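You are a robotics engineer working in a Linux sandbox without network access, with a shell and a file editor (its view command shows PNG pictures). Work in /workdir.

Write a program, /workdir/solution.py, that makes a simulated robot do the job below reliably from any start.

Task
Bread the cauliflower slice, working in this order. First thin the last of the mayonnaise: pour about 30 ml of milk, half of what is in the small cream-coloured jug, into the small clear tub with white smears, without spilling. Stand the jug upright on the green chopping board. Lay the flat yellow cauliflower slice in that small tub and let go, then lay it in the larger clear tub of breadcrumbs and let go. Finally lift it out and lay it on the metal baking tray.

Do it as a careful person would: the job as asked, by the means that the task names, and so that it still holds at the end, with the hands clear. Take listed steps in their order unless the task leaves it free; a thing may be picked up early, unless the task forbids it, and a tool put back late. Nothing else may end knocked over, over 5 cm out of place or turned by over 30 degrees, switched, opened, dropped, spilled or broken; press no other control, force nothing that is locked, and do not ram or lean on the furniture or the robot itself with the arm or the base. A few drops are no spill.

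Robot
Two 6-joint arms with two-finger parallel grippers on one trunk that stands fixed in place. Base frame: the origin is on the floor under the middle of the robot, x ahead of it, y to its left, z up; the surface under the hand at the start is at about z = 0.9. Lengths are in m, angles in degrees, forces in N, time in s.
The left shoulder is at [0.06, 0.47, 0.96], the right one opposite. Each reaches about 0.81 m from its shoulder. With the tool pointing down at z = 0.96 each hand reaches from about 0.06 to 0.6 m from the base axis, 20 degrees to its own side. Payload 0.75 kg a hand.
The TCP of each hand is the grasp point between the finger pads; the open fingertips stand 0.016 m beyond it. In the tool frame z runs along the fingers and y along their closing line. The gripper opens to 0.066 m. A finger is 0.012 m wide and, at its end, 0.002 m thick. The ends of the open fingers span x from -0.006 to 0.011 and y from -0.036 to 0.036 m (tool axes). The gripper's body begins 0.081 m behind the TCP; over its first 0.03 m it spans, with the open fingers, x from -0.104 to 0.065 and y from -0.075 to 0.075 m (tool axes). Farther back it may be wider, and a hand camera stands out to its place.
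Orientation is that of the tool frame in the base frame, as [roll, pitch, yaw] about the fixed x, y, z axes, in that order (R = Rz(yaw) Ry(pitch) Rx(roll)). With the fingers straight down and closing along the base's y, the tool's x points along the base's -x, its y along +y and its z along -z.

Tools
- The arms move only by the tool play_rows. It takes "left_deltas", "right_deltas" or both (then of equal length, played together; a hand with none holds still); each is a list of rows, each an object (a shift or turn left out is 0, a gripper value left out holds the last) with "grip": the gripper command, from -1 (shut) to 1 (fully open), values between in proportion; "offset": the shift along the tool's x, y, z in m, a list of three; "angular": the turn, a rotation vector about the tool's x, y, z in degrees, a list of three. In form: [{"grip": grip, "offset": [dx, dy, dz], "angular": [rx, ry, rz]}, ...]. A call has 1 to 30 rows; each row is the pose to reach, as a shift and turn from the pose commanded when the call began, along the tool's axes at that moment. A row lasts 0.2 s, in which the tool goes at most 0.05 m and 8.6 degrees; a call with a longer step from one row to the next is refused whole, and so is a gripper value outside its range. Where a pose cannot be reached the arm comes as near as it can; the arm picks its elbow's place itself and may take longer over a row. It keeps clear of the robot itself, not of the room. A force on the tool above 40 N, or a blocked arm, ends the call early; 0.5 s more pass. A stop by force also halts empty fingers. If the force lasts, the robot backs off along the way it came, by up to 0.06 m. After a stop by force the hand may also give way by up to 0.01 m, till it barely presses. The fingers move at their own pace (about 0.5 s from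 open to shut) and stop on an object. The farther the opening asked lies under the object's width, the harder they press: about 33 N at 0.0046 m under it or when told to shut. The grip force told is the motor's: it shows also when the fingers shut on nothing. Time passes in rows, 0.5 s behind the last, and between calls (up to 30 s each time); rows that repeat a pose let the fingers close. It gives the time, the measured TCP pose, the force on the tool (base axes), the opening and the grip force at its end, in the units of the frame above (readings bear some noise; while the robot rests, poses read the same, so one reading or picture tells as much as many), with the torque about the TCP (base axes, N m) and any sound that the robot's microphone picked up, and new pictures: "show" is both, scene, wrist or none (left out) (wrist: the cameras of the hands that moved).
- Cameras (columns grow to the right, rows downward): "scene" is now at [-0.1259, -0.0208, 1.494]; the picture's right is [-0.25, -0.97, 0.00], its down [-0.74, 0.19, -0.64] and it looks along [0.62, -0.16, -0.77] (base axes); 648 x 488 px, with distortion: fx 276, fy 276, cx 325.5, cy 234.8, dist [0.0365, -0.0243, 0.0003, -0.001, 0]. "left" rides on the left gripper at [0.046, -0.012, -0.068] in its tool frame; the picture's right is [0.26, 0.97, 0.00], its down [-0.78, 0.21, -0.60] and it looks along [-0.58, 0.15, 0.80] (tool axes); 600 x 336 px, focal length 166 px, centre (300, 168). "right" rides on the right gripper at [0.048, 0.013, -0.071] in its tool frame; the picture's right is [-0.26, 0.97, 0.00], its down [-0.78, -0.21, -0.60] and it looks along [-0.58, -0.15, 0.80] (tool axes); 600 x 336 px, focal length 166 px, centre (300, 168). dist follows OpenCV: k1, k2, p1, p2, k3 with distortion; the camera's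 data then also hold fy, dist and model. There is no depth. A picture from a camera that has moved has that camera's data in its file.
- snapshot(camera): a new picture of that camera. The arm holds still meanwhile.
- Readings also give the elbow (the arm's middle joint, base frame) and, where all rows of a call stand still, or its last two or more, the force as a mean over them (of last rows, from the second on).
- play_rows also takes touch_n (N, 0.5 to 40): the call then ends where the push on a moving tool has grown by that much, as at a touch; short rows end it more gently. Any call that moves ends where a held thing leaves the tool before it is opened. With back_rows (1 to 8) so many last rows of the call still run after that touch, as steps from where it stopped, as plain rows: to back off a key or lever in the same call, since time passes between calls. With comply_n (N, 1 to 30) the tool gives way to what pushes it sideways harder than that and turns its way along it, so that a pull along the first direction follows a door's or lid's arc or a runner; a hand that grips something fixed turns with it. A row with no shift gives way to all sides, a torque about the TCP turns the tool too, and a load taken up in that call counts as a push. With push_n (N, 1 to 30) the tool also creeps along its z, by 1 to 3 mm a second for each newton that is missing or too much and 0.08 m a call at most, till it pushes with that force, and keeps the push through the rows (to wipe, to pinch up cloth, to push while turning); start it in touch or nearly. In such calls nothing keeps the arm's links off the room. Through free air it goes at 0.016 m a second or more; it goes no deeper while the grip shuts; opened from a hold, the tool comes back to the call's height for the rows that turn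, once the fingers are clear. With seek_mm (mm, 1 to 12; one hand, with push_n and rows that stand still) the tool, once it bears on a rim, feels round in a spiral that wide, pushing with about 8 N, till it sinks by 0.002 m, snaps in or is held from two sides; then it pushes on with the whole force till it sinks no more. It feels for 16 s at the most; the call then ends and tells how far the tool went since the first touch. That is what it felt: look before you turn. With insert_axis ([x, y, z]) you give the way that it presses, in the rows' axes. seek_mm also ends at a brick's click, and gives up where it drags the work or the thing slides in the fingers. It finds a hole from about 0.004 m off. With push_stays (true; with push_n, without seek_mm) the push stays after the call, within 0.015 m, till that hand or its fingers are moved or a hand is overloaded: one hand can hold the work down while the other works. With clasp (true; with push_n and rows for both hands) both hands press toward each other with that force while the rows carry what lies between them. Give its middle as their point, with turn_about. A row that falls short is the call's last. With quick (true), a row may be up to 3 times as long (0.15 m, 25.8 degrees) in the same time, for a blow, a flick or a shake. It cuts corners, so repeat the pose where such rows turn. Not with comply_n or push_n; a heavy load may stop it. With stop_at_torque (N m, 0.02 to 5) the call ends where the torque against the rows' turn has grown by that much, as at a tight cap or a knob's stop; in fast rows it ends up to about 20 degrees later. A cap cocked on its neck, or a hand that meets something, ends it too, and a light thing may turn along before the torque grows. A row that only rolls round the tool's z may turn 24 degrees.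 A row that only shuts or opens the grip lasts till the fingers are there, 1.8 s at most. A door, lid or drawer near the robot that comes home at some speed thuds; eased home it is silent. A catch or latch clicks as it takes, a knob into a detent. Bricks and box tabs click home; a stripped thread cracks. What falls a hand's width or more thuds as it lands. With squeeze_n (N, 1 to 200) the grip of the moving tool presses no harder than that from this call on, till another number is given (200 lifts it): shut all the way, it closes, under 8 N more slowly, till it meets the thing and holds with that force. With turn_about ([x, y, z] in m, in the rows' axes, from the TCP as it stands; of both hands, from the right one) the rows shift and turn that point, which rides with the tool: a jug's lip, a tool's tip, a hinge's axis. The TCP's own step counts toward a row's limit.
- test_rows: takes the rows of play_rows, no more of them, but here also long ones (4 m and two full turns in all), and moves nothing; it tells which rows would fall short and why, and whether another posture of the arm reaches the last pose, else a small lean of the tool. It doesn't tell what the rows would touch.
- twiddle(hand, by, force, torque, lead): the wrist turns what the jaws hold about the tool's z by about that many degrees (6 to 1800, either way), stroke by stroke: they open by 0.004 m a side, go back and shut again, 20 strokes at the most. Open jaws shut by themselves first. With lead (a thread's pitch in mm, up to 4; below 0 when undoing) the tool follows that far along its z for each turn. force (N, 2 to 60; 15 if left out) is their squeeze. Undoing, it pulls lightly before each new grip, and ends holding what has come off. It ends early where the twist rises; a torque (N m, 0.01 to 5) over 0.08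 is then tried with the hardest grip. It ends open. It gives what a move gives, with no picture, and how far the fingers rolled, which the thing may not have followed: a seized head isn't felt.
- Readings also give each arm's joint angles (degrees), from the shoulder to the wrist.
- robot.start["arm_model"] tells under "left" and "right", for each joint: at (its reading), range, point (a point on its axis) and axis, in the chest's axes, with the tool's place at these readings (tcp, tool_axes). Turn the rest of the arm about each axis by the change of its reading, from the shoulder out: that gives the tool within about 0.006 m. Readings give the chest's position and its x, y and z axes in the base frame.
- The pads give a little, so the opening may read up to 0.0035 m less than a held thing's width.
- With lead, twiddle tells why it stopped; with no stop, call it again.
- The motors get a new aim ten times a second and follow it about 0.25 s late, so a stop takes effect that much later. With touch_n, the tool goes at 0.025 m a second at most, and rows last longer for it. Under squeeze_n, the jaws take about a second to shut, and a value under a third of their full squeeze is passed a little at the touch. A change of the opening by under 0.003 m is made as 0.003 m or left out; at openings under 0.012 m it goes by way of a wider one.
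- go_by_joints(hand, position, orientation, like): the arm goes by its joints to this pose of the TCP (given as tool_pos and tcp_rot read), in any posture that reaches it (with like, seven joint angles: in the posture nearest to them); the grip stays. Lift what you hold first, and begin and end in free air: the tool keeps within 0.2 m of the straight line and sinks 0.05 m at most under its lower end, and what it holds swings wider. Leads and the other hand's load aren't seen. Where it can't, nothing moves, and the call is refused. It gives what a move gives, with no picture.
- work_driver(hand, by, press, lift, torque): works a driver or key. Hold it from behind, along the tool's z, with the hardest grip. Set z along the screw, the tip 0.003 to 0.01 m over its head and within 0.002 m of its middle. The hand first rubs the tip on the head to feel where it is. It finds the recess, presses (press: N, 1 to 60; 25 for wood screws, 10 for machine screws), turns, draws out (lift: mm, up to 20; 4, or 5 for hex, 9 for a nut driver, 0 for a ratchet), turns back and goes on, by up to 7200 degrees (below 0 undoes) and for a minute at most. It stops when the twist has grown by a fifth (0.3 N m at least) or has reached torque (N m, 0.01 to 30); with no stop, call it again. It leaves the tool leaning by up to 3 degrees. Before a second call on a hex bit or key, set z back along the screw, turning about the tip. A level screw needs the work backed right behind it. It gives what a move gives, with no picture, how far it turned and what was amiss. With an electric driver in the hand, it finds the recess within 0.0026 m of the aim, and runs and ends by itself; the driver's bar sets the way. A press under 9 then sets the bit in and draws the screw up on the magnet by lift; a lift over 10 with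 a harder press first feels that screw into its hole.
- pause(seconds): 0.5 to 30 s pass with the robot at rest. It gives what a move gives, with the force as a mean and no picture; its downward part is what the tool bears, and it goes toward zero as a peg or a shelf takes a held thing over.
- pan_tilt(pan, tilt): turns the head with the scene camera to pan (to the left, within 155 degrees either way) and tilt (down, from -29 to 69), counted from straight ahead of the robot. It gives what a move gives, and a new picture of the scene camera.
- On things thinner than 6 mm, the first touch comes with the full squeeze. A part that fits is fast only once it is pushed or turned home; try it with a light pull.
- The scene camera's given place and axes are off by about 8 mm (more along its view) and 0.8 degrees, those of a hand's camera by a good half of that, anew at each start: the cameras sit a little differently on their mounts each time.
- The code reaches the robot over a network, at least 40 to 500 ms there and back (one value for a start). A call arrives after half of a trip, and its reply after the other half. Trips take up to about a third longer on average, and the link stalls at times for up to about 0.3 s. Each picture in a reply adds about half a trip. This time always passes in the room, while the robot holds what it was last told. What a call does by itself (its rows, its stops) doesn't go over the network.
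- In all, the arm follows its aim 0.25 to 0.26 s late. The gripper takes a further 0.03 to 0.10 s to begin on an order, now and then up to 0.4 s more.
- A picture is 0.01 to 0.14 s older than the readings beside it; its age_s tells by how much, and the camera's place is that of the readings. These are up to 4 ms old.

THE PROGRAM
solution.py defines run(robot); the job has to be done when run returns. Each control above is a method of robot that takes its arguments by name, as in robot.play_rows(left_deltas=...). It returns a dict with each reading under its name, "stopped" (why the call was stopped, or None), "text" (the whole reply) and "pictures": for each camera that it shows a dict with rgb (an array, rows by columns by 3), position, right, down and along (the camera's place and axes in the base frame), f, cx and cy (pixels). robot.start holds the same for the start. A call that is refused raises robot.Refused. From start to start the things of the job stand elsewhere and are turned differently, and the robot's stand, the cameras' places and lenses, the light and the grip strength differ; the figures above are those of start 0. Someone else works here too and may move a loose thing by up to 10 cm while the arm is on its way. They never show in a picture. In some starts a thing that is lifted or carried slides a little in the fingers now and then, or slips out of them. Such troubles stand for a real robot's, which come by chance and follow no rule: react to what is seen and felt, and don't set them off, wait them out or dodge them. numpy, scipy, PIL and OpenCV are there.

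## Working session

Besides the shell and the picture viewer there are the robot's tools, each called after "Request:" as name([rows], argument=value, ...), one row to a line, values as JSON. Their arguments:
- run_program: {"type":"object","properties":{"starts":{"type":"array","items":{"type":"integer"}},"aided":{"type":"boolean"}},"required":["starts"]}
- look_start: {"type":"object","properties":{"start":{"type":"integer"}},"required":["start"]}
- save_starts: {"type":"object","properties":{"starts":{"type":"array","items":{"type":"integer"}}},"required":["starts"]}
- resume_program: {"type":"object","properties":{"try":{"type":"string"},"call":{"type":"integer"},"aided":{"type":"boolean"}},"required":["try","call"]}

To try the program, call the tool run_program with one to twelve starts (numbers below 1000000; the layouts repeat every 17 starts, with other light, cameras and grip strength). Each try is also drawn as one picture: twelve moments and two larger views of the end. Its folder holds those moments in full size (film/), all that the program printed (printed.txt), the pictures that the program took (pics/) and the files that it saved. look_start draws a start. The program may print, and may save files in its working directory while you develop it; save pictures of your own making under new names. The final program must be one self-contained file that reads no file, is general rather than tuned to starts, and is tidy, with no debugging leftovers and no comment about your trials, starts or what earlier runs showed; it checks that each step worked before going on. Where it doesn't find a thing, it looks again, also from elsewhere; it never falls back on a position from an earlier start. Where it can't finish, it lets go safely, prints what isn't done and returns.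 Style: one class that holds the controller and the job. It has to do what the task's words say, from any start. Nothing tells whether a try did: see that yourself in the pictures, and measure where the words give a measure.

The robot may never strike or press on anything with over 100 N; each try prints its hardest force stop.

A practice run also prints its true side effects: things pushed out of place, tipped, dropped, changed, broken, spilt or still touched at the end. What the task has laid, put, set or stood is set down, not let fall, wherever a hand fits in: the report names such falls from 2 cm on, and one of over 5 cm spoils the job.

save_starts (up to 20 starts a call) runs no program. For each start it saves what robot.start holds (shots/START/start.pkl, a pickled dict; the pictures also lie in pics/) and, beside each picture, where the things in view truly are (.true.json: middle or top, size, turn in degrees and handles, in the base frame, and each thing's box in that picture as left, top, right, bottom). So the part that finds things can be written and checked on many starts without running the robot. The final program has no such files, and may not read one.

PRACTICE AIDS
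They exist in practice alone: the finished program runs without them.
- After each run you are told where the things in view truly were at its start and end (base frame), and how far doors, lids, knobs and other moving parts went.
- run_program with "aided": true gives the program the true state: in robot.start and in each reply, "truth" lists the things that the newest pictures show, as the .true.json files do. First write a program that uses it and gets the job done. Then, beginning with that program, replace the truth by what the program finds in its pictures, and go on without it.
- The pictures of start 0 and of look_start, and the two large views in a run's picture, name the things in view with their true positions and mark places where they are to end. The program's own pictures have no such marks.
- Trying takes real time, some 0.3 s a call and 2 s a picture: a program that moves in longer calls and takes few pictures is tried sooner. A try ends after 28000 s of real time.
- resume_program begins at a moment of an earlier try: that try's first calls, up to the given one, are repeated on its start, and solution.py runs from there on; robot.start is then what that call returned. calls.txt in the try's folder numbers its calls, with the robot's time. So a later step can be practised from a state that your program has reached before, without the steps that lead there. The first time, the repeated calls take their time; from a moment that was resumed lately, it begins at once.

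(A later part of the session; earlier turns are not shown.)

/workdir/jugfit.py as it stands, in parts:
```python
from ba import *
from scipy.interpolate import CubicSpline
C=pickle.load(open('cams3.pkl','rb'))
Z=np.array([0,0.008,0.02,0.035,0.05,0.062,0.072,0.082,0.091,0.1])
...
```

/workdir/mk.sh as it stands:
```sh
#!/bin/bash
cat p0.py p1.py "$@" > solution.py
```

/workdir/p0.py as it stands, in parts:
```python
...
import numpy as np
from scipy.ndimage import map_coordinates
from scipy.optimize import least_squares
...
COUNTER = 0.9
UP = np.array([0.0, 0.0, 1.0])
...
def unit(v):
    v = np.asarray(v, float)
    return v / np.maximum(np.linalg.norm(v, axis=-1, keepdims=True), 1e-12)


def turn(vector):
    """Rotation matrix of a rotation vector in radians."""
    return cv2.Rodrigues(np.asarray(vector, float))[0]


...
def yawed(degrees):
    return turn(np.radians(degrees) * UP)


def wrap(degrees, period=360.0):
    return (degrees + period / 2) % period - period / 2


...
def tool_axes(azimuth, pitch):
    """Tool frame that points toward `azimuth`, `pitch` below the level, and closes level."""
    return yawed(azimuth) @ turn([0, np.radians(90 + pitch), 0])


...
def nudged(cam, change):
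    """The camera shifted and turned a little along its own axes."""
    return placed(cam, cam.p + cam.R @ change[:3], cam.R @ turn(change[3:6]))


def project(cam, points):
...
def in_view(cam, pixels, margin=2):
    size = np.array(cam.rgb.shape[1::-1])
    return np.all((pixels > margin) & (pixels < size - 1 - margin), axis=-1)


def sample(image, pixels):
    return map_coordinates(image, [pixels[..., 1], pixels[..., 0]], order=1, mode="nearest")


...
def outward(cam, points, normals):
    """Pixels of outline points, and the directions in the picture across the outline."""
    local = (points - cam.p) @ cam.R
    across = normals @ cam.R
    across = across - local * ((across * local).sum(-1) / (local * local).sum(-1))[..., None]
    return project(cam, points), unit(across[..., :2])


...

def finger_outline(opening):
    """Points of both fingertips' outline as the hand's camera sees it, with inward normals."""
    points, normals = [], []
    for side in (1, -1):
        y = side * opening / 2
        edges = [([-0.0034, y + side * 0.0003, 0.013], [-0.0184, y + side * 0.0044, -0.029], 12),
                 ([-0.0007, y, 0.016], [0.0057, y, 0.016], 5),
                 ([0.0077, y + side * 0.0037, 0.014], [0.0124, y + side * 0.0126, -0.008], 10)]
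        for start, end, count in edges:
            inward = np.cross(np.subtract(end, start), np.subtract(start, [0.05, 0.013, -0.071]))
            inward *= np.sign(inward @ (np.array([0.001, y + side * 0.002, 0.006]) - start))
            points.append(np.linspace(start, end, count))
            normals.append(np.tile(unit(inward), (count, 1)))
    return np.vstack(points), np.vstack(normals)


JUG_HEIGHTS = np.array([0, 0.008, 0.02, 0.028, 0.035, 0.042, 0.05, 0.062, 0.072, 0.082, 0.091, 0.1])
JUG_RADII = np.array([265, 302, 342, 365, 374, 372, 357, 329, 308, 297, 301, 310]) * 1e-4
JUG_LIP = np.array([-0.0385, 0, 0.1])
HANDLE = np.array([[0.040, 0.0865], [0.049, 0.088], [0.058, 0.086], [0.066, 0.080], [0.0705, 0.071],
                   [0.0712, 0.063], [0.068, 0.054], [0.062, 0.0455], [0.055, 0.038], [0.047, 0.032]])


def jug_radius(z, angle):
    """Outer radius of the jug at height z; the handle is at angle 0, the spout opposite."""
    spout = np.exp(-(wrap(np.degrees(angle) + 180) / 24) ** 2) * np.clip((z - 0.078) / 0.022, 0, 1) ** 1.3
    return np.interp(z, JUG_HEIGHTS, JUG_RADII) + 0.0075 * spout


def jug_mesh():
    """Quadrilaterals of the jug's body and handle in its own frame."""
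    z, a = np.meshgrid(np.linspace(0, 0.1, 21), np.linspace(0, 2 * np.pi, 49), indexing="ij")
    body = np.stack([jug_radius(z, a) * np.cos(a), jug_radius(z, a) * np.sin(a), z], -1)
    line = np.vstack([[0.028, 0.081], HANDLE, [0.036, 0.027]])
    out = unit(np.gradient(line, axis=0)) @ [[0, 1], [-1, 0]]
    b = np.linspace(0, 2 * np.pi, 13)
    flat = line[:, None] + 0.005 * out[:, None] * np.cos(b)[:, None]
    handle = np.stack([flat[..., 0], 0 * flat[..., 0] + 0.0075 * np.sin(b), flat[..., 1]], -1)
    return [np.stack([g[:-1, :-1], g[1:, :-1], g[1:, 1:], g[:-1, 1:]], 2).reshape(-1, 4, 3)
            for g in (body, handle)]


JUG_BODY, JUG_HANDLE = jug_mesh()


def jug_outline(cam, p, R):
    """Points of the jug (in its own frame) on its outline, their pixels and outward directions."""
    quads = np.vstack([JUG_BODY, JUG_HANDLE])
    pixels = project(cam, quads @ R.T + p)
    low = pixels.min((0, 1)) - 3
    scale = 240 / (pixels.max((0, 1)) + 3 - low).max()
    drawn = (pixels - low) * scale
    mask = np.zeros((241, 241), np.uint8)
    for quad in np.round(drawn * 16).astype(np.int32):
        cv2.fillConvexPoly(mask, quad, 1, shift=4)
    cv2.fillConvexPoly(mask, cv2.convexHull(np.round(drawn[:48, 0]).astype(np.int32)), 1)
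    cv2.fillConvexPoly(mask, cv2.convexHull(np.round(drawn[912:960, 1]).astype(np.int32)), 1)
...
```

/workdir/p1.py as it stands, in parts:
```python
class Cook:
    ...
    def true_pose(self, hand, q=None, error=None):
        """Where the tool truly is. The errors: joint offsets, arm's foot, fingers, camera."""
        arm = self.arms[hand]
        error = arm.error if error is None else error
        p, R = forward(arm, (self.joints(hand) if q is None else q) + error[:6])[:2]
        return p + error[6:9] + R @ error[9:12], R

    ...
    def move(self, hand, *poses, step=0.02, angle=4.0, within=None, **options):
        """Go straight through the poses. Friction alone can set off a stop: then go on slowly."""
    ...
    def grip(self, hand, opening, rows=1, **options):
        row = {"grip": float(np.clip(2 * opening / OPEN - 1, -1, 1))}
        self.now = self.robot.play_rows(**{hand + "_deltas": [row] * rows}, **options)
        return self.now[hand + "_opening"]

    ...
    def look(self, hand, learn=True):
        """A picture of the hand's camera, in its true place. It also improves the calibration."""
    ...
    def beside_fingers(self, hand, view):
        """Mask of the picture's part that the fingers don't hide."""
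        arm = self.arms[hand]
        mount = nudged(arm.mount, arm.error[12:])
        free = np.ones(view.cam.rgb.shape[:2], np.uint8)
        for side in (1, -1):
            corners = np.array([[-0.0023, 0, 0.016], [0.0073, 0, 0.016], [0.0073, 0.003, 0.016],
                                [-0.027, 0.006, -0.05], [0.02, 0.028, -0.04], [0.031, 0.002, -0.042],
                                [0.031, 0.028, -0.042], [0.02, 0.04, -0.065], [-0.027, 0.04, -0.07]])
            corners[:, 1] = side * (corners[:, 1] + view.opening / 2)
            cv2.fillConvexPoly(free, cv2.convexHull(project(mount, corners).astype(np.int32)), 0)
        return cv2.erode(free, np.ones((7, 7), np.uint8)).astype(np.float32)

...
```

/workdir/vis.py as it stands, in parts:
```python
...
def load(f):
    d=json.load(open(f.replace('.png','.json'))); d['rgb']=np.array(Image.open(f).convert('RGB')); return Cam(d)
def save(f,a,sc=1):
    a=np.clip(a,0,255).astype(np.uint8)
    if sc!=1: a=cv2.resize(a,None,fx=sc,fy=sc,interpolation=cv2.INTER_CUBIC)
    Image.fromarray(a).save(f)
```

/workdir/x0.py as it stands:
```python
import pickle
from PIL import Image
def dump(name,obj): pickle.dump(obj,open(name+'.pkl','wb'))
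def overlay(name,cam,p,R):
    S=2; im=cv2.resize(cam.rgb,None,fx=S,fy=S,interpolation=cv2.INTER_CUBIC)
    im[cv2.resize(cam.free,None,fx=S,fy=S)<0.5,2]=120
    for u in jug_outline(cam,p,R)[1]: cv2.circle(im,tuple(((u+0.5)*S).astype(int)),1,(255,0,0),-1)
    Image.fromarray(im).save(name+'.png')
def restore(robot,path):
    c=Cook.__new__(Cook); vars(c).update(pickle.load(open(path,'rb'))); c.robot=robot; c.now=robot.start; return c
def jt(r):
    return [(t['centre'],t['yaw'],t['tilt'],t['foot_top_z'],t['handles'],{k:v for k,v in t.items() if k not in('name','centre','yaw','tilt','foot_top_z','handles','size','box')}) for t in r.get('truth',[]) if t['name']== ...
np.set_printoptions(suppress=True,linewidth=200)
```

```bash
cd /workdir && python3 - <<'E'
s=open('p0.py').read()
a=s.index('JUG_HEIGHTS =')
s=s[:a]+'''JUG_HEIGHTS = np.array([0, 0.008, 0.02, 0.028, 0.035, 0.042, 0.05, 0.062, 0.072, 0.082, 0.091, 0.1])
JUG_RADII = np.array([265, 302, 342, 365, 374, 372, 357, 329, 308, 297, 301, 310]) * 1e-4
JUG_LIP = np.array([-0.0385, 0, 0.1])
HANDLE = np.array([[0.034, 0.083], [0.047, 0.088], [0.061, 0.083], [0.0705, 0.071],
                   [0.069, 0.056], [0.058, 0.041], [0.043, 0.031]])
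HANDLE_BAR = np.array([0.004, 0.007])


def jug_radius(z, angle=0.0):
    """Outer radius of the jug at height z; the handle is at angle 0, the spout opposite."""
    spout = np.exp(-(wrap(np.degrees(angle) + 180) / 24) ** 2) * np.clip((z - 0.078) / 0.022, 0, 1) ** 1.3
    return np.interp(z, JUG_HEIGHTS, JUG_RADII) + (-JUG_LIP[0] - JUG_RADII[-1]) * spout


def jug_outline(eye):
    """Points of the jug's outline as seen from `eye`, and their normals, all in the jug's frame."""
    def surface(z, a):
        return np.stack([jug_radius(z, a) * np.cos(a), jug_radius(z, a) * np.sin(a), z + 0 * a], -1)

    z = np.linspace(0.004, 0.096, 20)
    slope = (jug_radius(z + 0.004) - jug_radius(z - 0.004)) / 0.008
    half = np.arccos(np.clip((jug_radius(z) + slope * (eye[2] - z)) / np.hypot(*eye[:2]), -1, 1))
    points, normals = [], []
    for a in np.arctan2(eye[1], eye[0]) + np.array([half, -half]):
        points.append(surface(z, a))
        normals.append(np.c_[np.cos(a), np.sin(a), -slope])
    a = np.linspace(0, 2 * np.pi, 32, endpoint=False)
    for level, side in ((0.0, -1), (0.1, 1)):
        ring = surface(level, a)
        normal = np.cross(surface(level, a + 0.05) - surface(level, a - 0.05), ring - eye)
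        points.append(ring)
        normals.append(normal * np.sign((normal * (unit(ring * [1, 1, 0]) + side * UP)).sum(1))[:, None])
    curve = CubicSpline(np.linspace(0, 1, len(HANDLE)), np.insert(HANDLE, 1, 0, axis=1))
    share = np.linspace(0.03, 0.97, 22)
    middle, along = curve(share), unit(curve(share, 1))
    normal = unit(np.cross(along, middle - eye))
    bar = HANDLE_BAR[[0, 1, 0]]
    for side in (1, -1):
        points.append(middle + side * bar * unit(bar * normal))
        normals.append(side * normal)
    return np.vstack(points), unit(np.vstack(normals))


def against_body(eye, points):
    """Which points of the jug have its body before or behind them."""
    line = points[:, None] + np.linspace(-0.1, 0.1, 51)[:, None] * unit(eye - points)[:, None]
    z = line[..., 2]
    return ((np.abs(z - 0.05) < 0.0495) & (np.linalg.norm(line[..., :2], axis=-1) < jug_radius(z) - 0.001)).any(1)


def edge_profiles(cam, pixels, across, offsets):
    """How much each pixel, shifted by the offsets along `across`, looks like a plain thing's edge."""
    image = np.log(cam.rgb.astype(np.float32) + 30)
    rows = pixels[:, None] + offsets[:, None] * across[:, None]
    values = sum(cv2.remap(image, (rows + t * across[:, None, ::-1] * [1, -1]).astype(np.float32), None,
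                           cv2.INTER_LINEAR) for t in (-1.5, 0, 1.5)) / 3
    fall = -gaussian_filter1d(values, 2.5, axis=1, order=1, mode="nearest") * 10
    size = np.linalg.norm(fall, axis=2) * np.where(fall.sum(2) > 0, 1, 0.6)
    return size / (maximum_filter1d(size, 13, axis=1) + 0.08)


def fit_jug(cams, pose_of, guess, spread, reaches=(10, 5, 3)):
    """Fit the parameters of pose_of to the jug's outline; gives them and how well it fits (0 to 1)."""
    def outline(cam, x):
        p, R = pose_of(x)
        points, normals = jug_outline((cam.p - p) @ R)
        return outward(cam, points @ R.T + p, normals @ R.T) + (points,)

    x, random = np.array(guess, float), np.random.default_rng(0)
    for reach in reaches:
        offsets = np.arange(-reach, reach + 0.1, 0.25)
        profiles, slopes = [], []
        for cam in cams:
            pixels, across, points = outline(cam, x)
            p, R = pose_of(x)
            clear = in_view(cam, pixels, 3) & (sample(cam.free, pixels) > 0.5)
            clear &= ~against_body((cam.p - p) @ R, points)
            moved = [((outline(cam, x + 0.01 * d)[0] - pixels) * across).sum(1) * 100 for d in np.diag(spread)]
            slopes.append(np.array(moved).T[clear])
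            profiles.append(edge_profiles(cam, pixels, across, offsets)[clear])
        profiles, slopes = np.vstack(profiles), np.vstack(slopes)
        if len(slopes) < 20:
            return x, 0.0
        soft = gaussian_filter1d(profiles, 0.5 * reach, axis=1)
        soft[:, [0, -1]] = soft.mean()
        cover = np.linalg.inv(slopes.T @ slopes / len(slopes) / (0.4 * reach) ** 2 + np.eye(len(x)))
        shift, rows = np.zeros(len(x)), np.arange(len(slopes))
        for _ in range(10):
            tries = random.multivariate_normal(shift, cover, 600)
            columns = np.clip(np.round((tries @ slopes.T + reach) * 4).astype(int), 0, len(offsets) - 1)
            score = soft[rows, columns].sum(1) - 0.25 * ((tries + (x - guess) / spread) ** 2).sum(1)
            best = tries[np.argsort(-score)[:30]]
            shift, cover = best.mean(0), 0.8 * np.cov(best.T) + 0.2 * cover
        x = x + shift * spread
    return x, profiles[rows, columns[score.argmax()]].mean()


def standing(x, z=COUNTER):
    """Pose of an upright thing from x, y, yaw and, where given, an error of height."""
    return np.array([x[0], x[1], z + sum(x[3:])]), yawed(x[2])

'''
s=s.replace("from scipy.ndimage import map_coordinates","from scipy.interpolate import CubicSpline\nfrom scipy.ndimage import gaussian_filter1d, map_coordinates, maximum_filter1d")
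open('p0.py','w').write(s)
s=open('x0.py').read()
a=s.index('def overlay'); b=s.index('def restore')
s=s[:a]+'''def drawn(cam,p,R,S=2,size=None):
    im=cv2.resize(cam.rgb,None,fx=S,fy=S,interpolation=cv2.INTER_CUBIC)
    e=(cam.p-p)@R; P=jug_outline(e)[0]; P=P[~against_body(e,P)]; U=project(cam,P@R.T+p)
    for u in U: cv2.circle(im,tuple(((u+0.5)*S).astype(int)),1,(255,0,0) if sample(cam.free,u[None])[0]>.5 else (0,255,0),-1)
    if size:
        m=(U.min(0)+U.max(0))/2; im=cv2.getRectSubPix(im,(size,size),tuple(np.clip((m+.5)*S,0,im.shape[1::-1]).round()))
    return im
def overlay(name,cam,p,R,S=2,size=None): Image.fromarray(drawn(cam,p,R,S,size)).save(name+'.png')
def sheet(name,ims,cols):
    h=max(i.shape[0] for i in ims); w=max(i.shape[1] for i in ims); W=np.zeros((h*((len(ims)+cols-1)//cols),w*cols,3),np.uint8)
    for k,i in enumerate(ims): W[k//cols*h:k//cols*h+i.shape[0],k%cols*w:k%cols*w+i.shape[1]]=np.clip(i if i.ndim==3 else i[...,None],0,255)
    Image.fromarray(W).save(name+'.png')
'''+s[b:]
open('x0.py','w').write(s)
E
cat > t4.py <<'E'
exec(open('p0.py').read()+open('p1.py').read()+open('x0.py').read())
import time
V,P,jug=pickle.load(open('runs/012_start0/V.pkl','rb'))
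C=pickle.load(open('cams3.pkl','rb'))
W=[Record(**vars(C[k]),free=np.ones((336,600),np.float32)) for k in (5,10,11,12,13,16,18,19,20)]
ims=[]
for k,v in enumerate(V[:5]+W):
    t=time.time(); g=np.r_[jug,0] if k<5 else np.array([.498,-.04,0,0])
    x,sh=fit_jug([v],standing,g,np.array([.01,.01,10,.005])); print(k,np.round(x,4),round(sh,2),np.round(v.p,3),round(time.time()-t,2))
    ims.append(drawn(v,*standing(x),S=3 if k>4 else 2,size=400))
sheet('v/a',ims,5)
E
python3 t4.py
```

```text
0 [ 0.5007 -0.0429 -3.6622 -0.003 ] 0.65 [ 0.544 -0.179  0.977] 0.17
1 [ 0.4974 -0.0513 -3.4518 -0.002 ] 0.61 [ 0.54  -0.206  0.99 ] 0.18
2 [ 0.5013 -0.0434 -1.2504 -0.003 ] 0.68 [ 0.545 -0.177  0.976] 0.16
3 [ 0.5005 -0.043  -4.3611 -0.0024] 0.72 [ 0.547 -0.166  0.969] 0.16
4 [ 0.5005 -0.0428 -4.2878 -0.0026] 0.7 [ 0.547 -0.152  0.962] 0.15
5 [ 0.4976 -0.04   -0.1541  0.0009] 0.78 [ 0.381 -0.205  1.119] 0.2
6 [ 0.4972 -0.0384  0.0345  0.0007] 0.89 [ 0.353 -0.041  1.103] 0.16
7 [ 0.498  -0.0389 -0.0809 -0.0002] 0.81 [ 0.388 -0.122  1.035] 0.15
8 [ 0.4978 -0.04   -0.4638  0.0012] 0.76 [ 0.448 -0.184  1.068] 0.17
9 [ 0.4978 -0.0394 -0.7044  0.0007] 0.78 [ 0.507 -0.2    1.037] 0.17
10 [ 0.4981 -0.0389 -0.2665 -0.0002] 0.8 [ 0.345 -0.074  1.017] 0.15
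11 [ 0.493  -0.05   -3.4451  0.0012] 0.61 [ 0.468 -0.075  1.18 ] 0.18
12 [ 0.497  -0.0384  0.3473  0.0003] 0.69 [ 0.488 -0.049  1.14 ] 0.16
13 [ 0.4966 -0.0396  0.2429 -0.001 ] 0.73 [ 0.491 -0.048  1.138] 0.16
```

View /workdir/v/a.png

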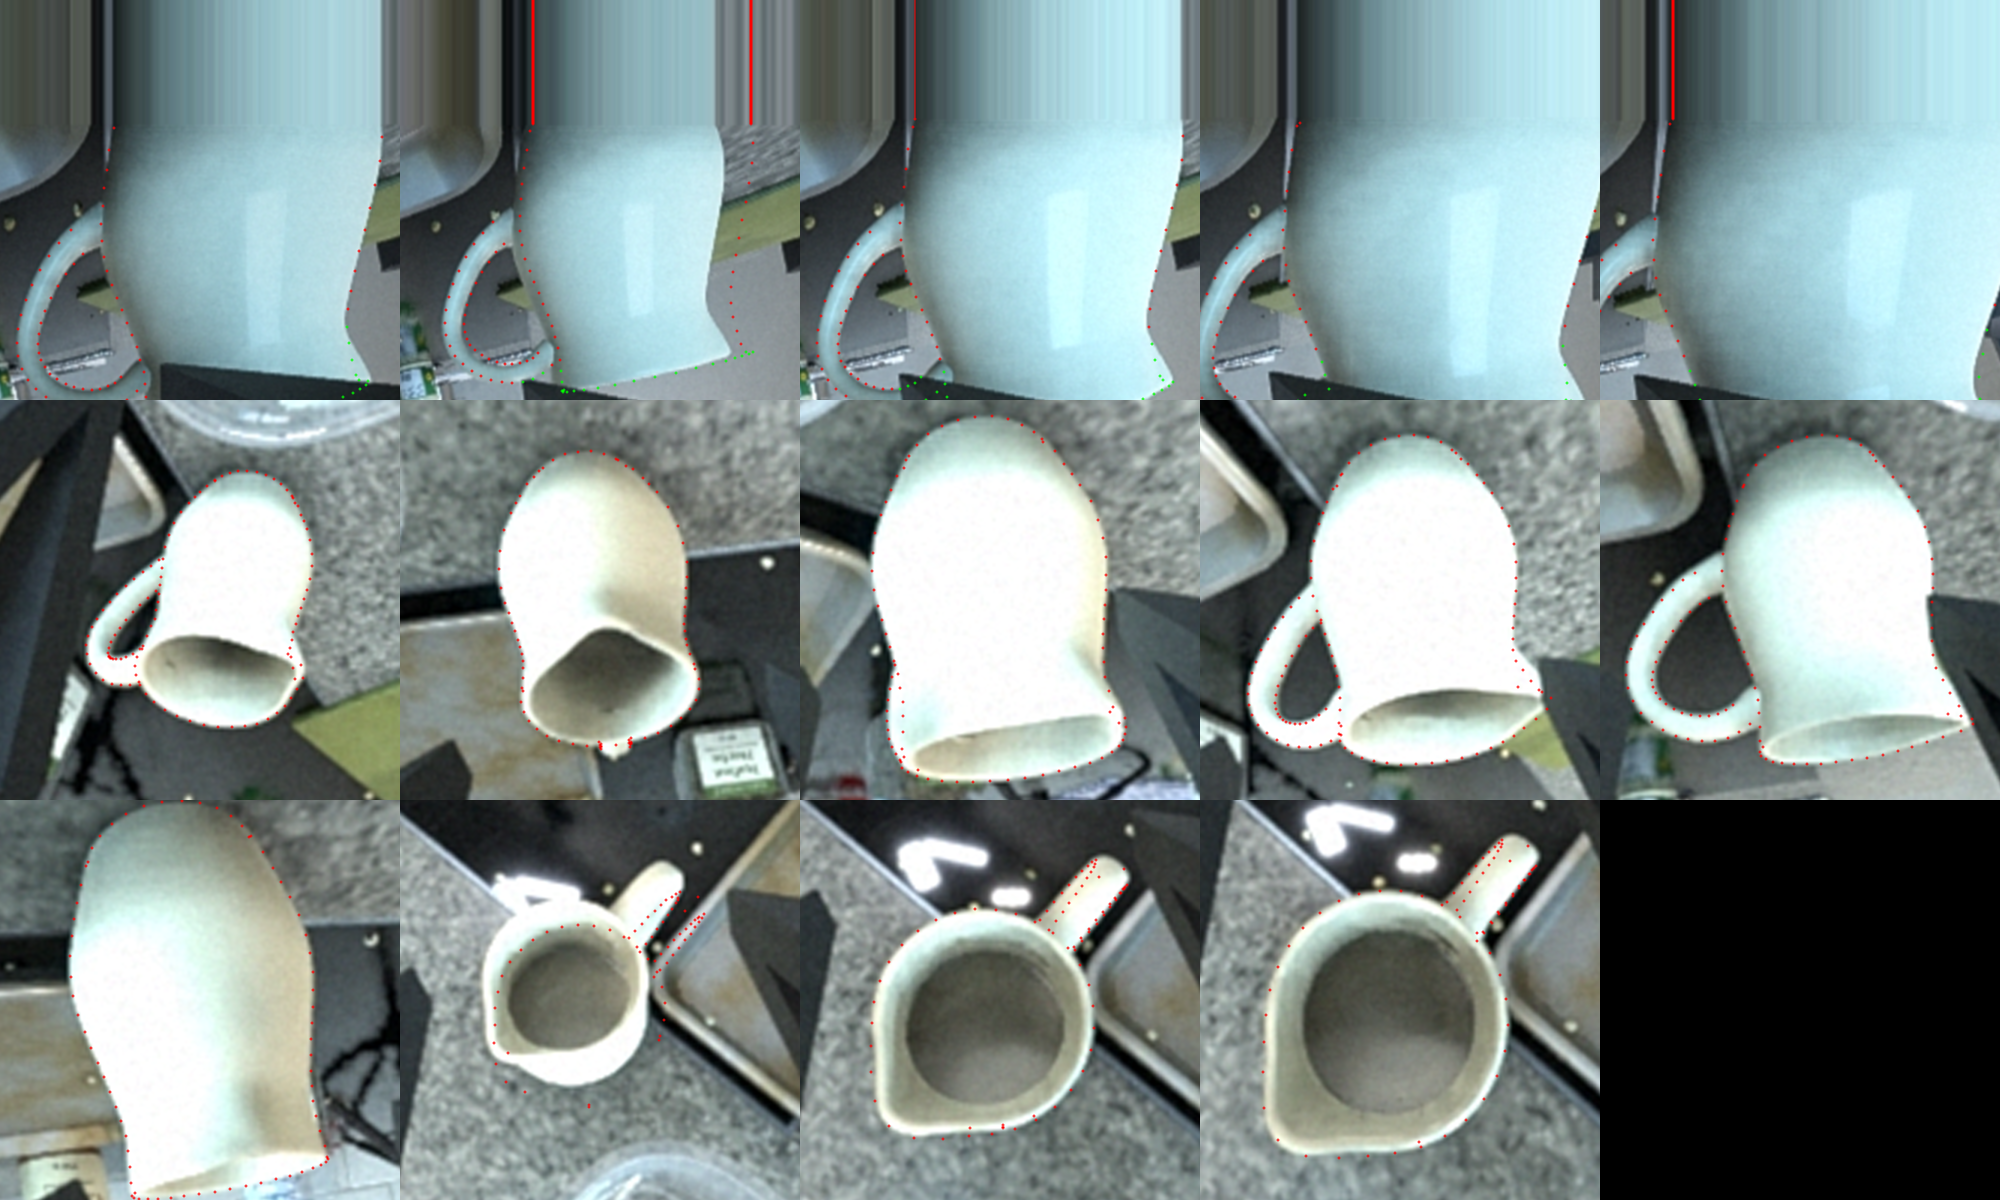

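```bash
cd /workdir && cat > t5.py <<'E'
exec(open('p0.py').read()+open('p1.py').read()+open('x0.py').read())
V,P,jug=pickle.load(open('runs/012_start0/V.pkl','rb'))
C=pickle.load(open('cams3.pkl','rb'))
W=[Record(**vars(C[k]),free=np.ones((336,600),np.float32)) for k in (5,10,11,12,13,16,19,20)]
cams=V[:6]+W
X=np.array([[.5006,-.043,-3,-.003]]*6+[[.4978,-.0395,0,0.0005]]*8)
SP=np.array([24.,0.078,1.3])
def jug_radius(z, angle=0.0):
    spout = np.exp(-(wrap(np.degrees(angle) + 180) / SP[0]) ** 2) * np.clip((z - SP[1]) / (0.1-SP[1]), 0, 1) ** SP[2]
    return np.interp(z, JUG_HEIGHTS, JUG_RADII) + (-JUG_LIP[0] - JUG_RADII[-1]) * spout
def setm(m):
    JUG_RADII[:]=m[:12]; HANDLE[:]=m[12:26].reshape(-1,2); HANDLE_BAR[:]=m[26:28]; JUG_LIP[0]=m[28]; SP[:]=m[29:32]
m0=np.r_[JUG_RADII,HANDLE.ravel(),HANDLE_BAR,JUG_LIP[0],SP]; ms=np.r_[[.002]*29,8,.006,.4]
x=np.r_[m0,np.zeros(6*len(cams)+6)]
def cam_of(x,k):
    g=x[32+6*len(cams):] if k<6 else np.zeros(6)
    return nudged(nudged(cams[k],g),x[32+6*k:38+6*k])
def out(x,k):
    c=cam_of(x,k); p,R=standing(X[k]); e=(c.p-p)@R; Q,N=jug_outline(e)
    return outward(c,Q@R.T+p,N@R.T)+(e,Q)
sp=np.r_[ms,np.tile([.0007]*3+[.003]*3,len(cams)),[.004]*3+[.02]*3]; x0=x.copy()
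for reach in (4,3,2.5,2,2):
    setm(x); obs=[]
    for k,c in enumerate(cams):
        px,ac,e,Q=out(x,k); off=np.arange(-reach-2,reach+2.1,.25); S=edge_profiles(c,px,ac,off)*(abs(off)<=reach)
        j=(S*(1-.1*(off/reach)**2)).argmax(1); ok=in_view(c,px,4)&(sample(c.free,px)>.5)&~against_body(e,Q)&(S.max(1)>.55)&(abs(off[j])<reach)
        obs.append((ok,px+off[j,None]*ac,ac))
    def res(x):
        setm(x)
        return np.concatenate([((out(x,k)[0]-t)*n).sum(1)[ok]/.6 for k,(ok,t,n) in enumerate(obs)]+[(x-x0)/sp,np.diff(x[:12],3)/.001])
    r=least_squares(res,x,loss='cauchy',x_scale=sp,max_nfev=8); x=r.x; print(np.median(abs(r.fun)))
setm(x); print(np.round(JUG_RADII*1e4),np.round(HANDLE,4).tolist(),HANDLE_BAR,JUG_LIP,SP,x[-6:])
sheet('v/a',[drawn(cam_of(x,k),*standing(X[k]),S=3 if k>5 else 2,size=400) for k in range(len(cams))],5)
E
time python3 t5.py
```

```text
0.44796145795470443
0.38938318569616104
0.4098521781406011
0.40860426104537984
0.4077811754394667
[278. 310. 346. 369. 382. 378. 361. 333. 309. 297. 318. 309.] [[0.0353, 0.0826], [0.0466, 0.0868], [0.0624, 0.0824], [0.0712, 0.0704], [0.0705, 0.0567], [0.059, 0.0393], [0.0438, 0.0295]] [0.00410772 0.00768259] [-0.03855986  0.          0.1       ] [19.60051508  0.07538815  0.49755568] [-0.00109301 -0.00083425 -0.00198378  0.00113614 -0.00244005  0.00766106]
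real	2m33.198s
user	2m36.169s
sys	0m0.513s
```

View /workdir/v/a.png

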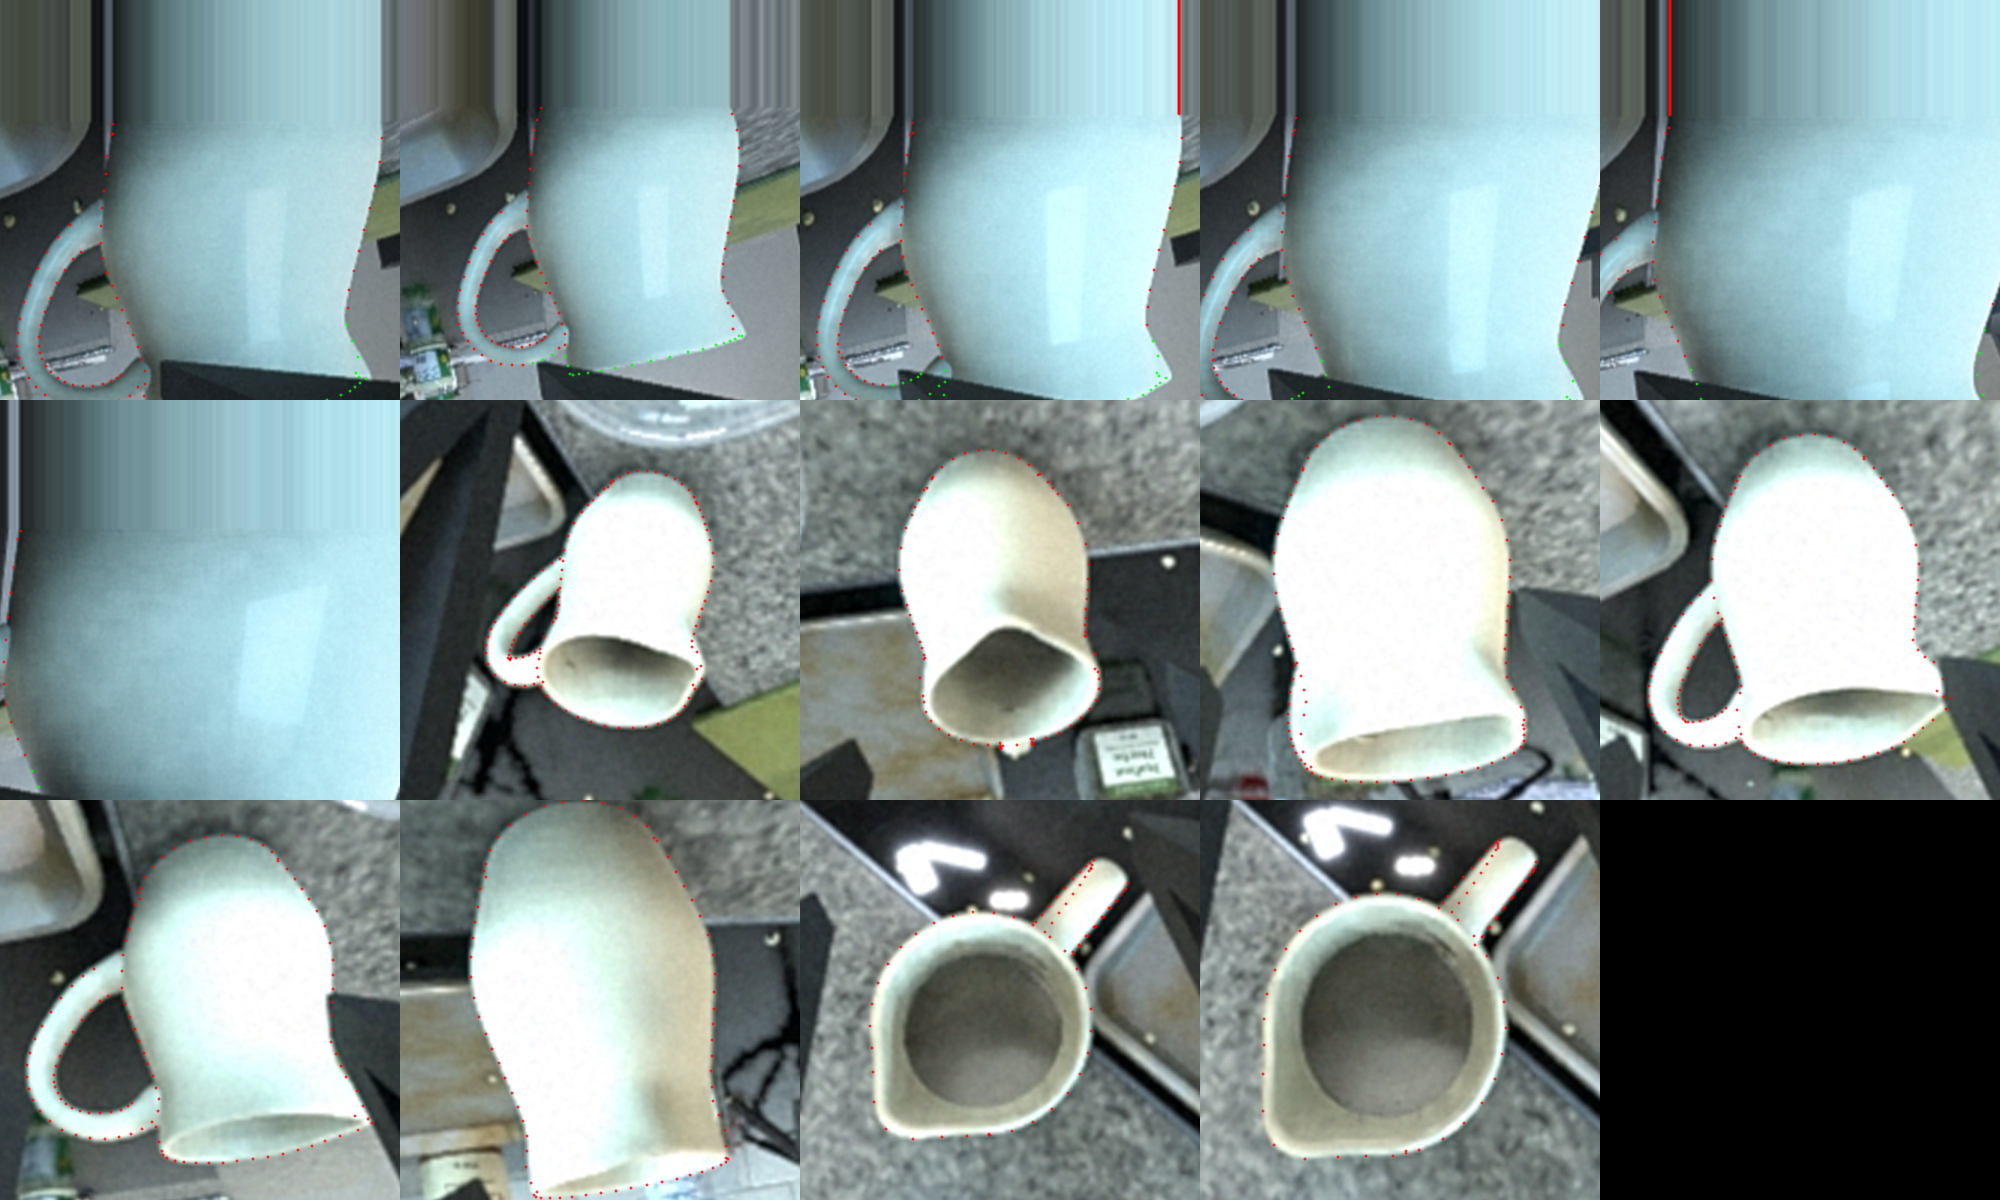

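```bash
cd /workdir && python3 - <<'E'
s=open('p0.py').read()
s=s.replace("[265, 302, 342, 365, 374, 372, 357, 329, 308, 297, 301, 310]","[272, 304, 341, 364, 376, 373, 356, 328, 305, 294, 300, 308]")
a=s.index("HANDLE = np"); b=s.index("def jug_radius")
s=s[:a]+'''HANDLE = np.array([[0.0353, 0.0826], [0.0466, 0.0868], [0.0624, 0.0824], [0.0712, 0.0704],
                   [0.0705, 0.0567], [0.059, 0.0393], [0.0438, 0.0295]])
HANDLE_BAR = np.array([0.0038, 0.0073])


'''+s[b:]
s=s.replace("/ 24) ** 2) * np.clip((z - 0.078) / 0.022, 0, 1) ** 1.3","/ 20) ** 2) * np.clip((z - 0.076) / 0.024, 0, 1)")
a=s.index("    image = np.log(cam.rgb.astype(np.float32) + 30)"); b=s.index("def fit_jug")
s=s[:a]+'''    image = cam.rgb.astype(np.float32)
    rows = pixels[:, None] + offsets[:, None] * across[:, None]
    values = sum(cv2.remap(image, (rows + t * across[:, None, ::-1] * [1, -1]).astype(np.float32), None,
                           cv2.INTER_LINEAR) for t in (-1.5, 0, 1.5)) / 3
    fall = -gaussian_filter1d(values, 2.5, axis=1, order=1, mode="nearest") * 10
    size = np.linalg.norm(fall, axis=2) * np.where(fall.sum(2) > 0, 1, 0.6)
    return size / (maximum_filter1d(size, 13, axis=1) + 0.08 * (values.mean(2) + 30))


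'''+s[b:]
a=s.index("        soft = gaussian_filter1d(profiles"); b=s.index("def standing")
s=s[:a]+'''        soft = gaussian_filter1d(profiles, 0.4 * reach, axis=1)
        soft[:, [0, -1]] = soft.mean()

        def score(shifts, table=soft, caution=0.25):
            columns = np.clip(np.round((shifts @ slopes.T + reach) * 4).astype(int), 0, len(offsets) - 1)
            return (table[np.arange(len(slopes)), columns].sum(-1)
                    - caution * ((shifts + (x - guess) / spread) ** 2).sum(-1))

        cover = np.linalg.inv(slopes.T @ slopes / len(slopes) / (0.3 * reach) ** 2 + np.eye(len(x)))
        shifts = random.multivariate_normal(0 * x, cover, 3000) * random.random((3000, 1)) * 1.5
        shifts = shifts[np.argsort(-score(shifts))[:24]]
        for size in np.geomspace(0.4, 0.03, 14):
            steps = random.multivariate_normal(0 * x, cover, (24, 20)) * size * (np.arange(20) > 0)[:, None]
            shifts += steps[np.arange(24), score(shifts[:, None] + steps).argmax(1)]
        best = shifts[score(shifts).argmax()]
        x = x + best * spread
    return x, score(best, profiles, 0) / len(slopes)


'''+s[b:]
open('p0.py','w').write(s)
E
python3 t4.py
```

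```text
0 [ 0.5006 -0.0424  0.2204 -0.0023] 0.69 [ 0.544 -0.179  0.977] 0.21
1 [ 0.5011 -0.0432  1.6245 -0.0018] 0.7 [ 0.54  -0.206  0.99 ] 0.18
2 [ 0.5009 -0.0426  0.7971 -0.0022] 0.72 [ 0.545 -0.177  0.976] 0.16
3 [ 0.5005 -0.0427  0.5115 -0.0014] 0.79 [ 0.547 -0.166  0.969] 0.17
4 [ 0.5008 -0.046   3.879  -0.0012] 0.72 [ 0.547 -0.152  0.962] 0.16
5 [ 0.498  -0.0391  0.7803  0.0004] 0.83 [ 0.381 -0.205  1.119] 0.25
6 [ 0.4979 -0.0384  0.1458  0.0005] 0.89 [ 0.353 -0.041  1.103] 0.19
7 [ 0.4983 -0.0385  0.3622 -0.0001] 0.81 [ 0.388 -0.122  1.035] 0.19
8 [ 0.498  -0.0391  0.2635  0.0011] 0.8 [ 0.448 -0.184  1.068] 0.21
9 [ 0.4979 -0.0389  1.5612  0.0006] 0.81 [ 0.507 -0.2    1.037] 0.2
10 [ 0.4987 -0.0388  2.6377 -0.    ] 0.79 [ 0.345 -0.074  1.017] 0.19
11 [ 0.4976 -0.0388  0.4463  0.0013] 0.67 [ 0.468 -0.075  1.18 ] 0.18
12 [ 0.4968 -0.0384  0.5995  0.0001] 0.79 [ 0.488 -0.049  1.14 ] 0.18
13 [ 0.4963 -0.0397  0.7491 -0.0003] 0.79 [ 0.491 -0.048  1.138] 0.18
```

```bash
cd /workdir && cat > t6.py <<'E'
exec(open('p0.py').read()+open('p1.py').read()+open('x0.py').read())
c=restore(Record(start=None),'/workdir/runs/010_start0/state.pkl'); arm=c.arms['right']
V,P,jug=pickle.load(open('runs/012_start0/V.pkl','rb'))
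mount = nudged(arm.mount, arm.error[12:])
PIECES=[[[-0.0023, 0, 0.016], [0.0073, 0, 0.016], [0.0073, 0.003, 0.016], [-0.027, 0.006, -0.05], [0.0145, 0.0165, -0.018], [0.022, 0, -0.05]],
        [[0.0145, 0.0165, -0.018],[0.0135,0.028,-0.024],[0.0135,0.038,-0.034],[0.0135,0.043,-0.047],[0.0135,0.042,-0.06],[-0.027,0.04,-0.07],[-0.027, 0.006, -0.05],[0.022,0,-0.05]]]
ims=[]
b=np.array(Image.open('runs/009_start0/pics/063_right.png').convert('RGB'))
for rgb,op in((V[0].rgb,.066),(V[1].rgb,.034),(b,.0094)):
    im=cv2.resize((255*(rgb/255)**.6).astype(np.uint8),None,fx=2,fy=2)
    for side in(1,-1):
        for pc in PIECES:
            q=np.array(pc); q[:,1]=side*(q[:,1]+op/2); u=(project(mount,q)+.5)*2
            cv2.polylines(im,[cv2.convexHull(u.astype(np.int32))],True,(255,0,0))
    ims.append(im[200:])
sheet('v/a',ims,1)
E
python3 t6.py
```

```text
(no output)
```

View /workdir/v/a.png

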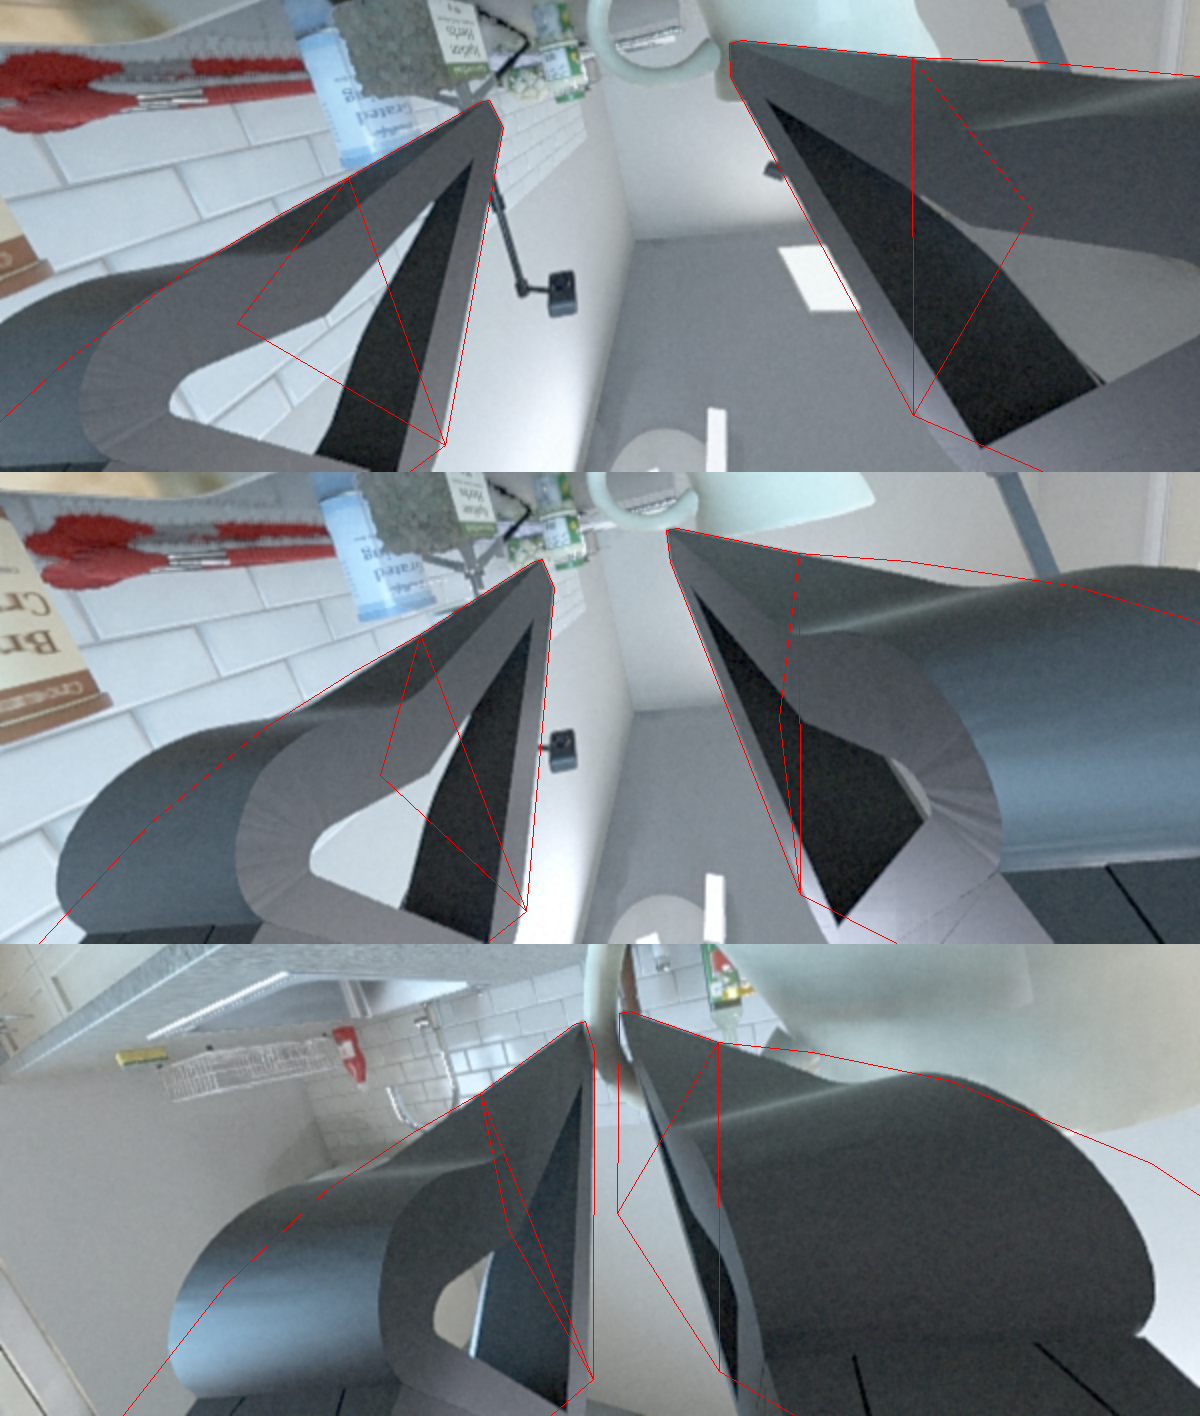

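```bash
cd /workdir && python3 - <<'E'
s=open('p1.py').read()
a=s.index("            corners = np.array([[-0.0023"); b=s.index("            corners[:, 1] = side")
s=s[:a]+"            corners = FINGER.copy()\n"+s[b:]
open('p1.py','w').write(s)
s=open('p0.py').read()
s=s.replace("def finger_outline(",'''FINGER = np.array([[-0.0023, 0, 0.016], [0.0073, 0, 0.016], [0.0073, 0.003, 0.016], [0.0145, 0.0165, -0.018],
                   [0.018, 0.034, -0.036], [0.02, 0.04, -0.05], [-0.027, 0.04, -0.066], [-0.027, 0.006, -0.05]])


def finger_outline(''')
open('p0.py','w').write(s)
E
cat > x5.py <<'E'
def run(robot):
    c=restore(robot,'/workdir/runs/010_start0/state.pkl'); h='right'; c.note=lambda *w: None
    def true():
        return jt(robot.snapshot(camera='scene'))[0]
    for k,(depth,phi,op,dz) in enumerate([(0.0,0,0.032,0),(0.004,0,0.032,0),(0.008,0,0.03,0),(0.004,20,0.032,0),(0.008,20,0.03,0),(0.004,-15,0.032,0),(0.012,0,0.028,0)]):
        t=true(); jug=np.r_[np.array(t[0][:2])-(yawed(t[1])@[0.02,0,0])[:2]+[.0028,-.0027],t[1],-0.002]
        def grasp(jug):
            J,RJ=standing(jug); S=turn([0,-np.radians(phi),0])
            R=S@tool_axes(min(90+jug[2],92)-jug[2],25); R=RJ@R; bar=np.array([0.047,0,0.063])+S@[0.0245,0,0]
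            return J+RJ@(bar-S@[0.002,0,0])+depth*R[:,2]-0.002*R[:,0],R
        c.grip(h,op); G,R=grasp(jug)
        c.move(h,(G-0.075*R[:,2],R),step=0.01); v=c.look(h,False)
        jug,sh=fit_jug([v],standing,jug,np.array([.005,.005,4,.003])); G,R=grasp(jug); print(k,depth,phi,t[:2],jug,sh)
        c.move(h,(G-0.04*R[:,2],R),step=0.008,within=0.0015)
        c.move(h,(G,R),step=0.006,within=0.0015); print('  in',true()[:3],np.round((c.true_pose(h)[0]-G)*1000,1)); v=c.look(h,False); overlay('a%d'%k,v,*standing(jug))
        o=c.grip(h,0,rows=4); print('  shut',o,c.now['right_grip_force'],true()[:3])
        c.move(h,(G+0.04*UP,R),step=0.008); c.now=robot.pause(seconds=1); print('  up',c.now['right_opening'],true()[:5]); v=c.look(h,False); overlay('b%d'%k,v,*standing(jug+[0,0,0,.04]))
        c.now=robot.pause(seconds=20); print('  later',c.now['right_opening'],true()[:5])
        c.move(h,(G,R),step=0.004); print('  down',true()[:3])
        c.grip(h,op,rows=3); print('  open',true()[:3]); c.move(h,(G-0.075*R[:,2],R),step=0.006)
E
./mk.sh x0.py x5.py
```

```text
(no output)
```

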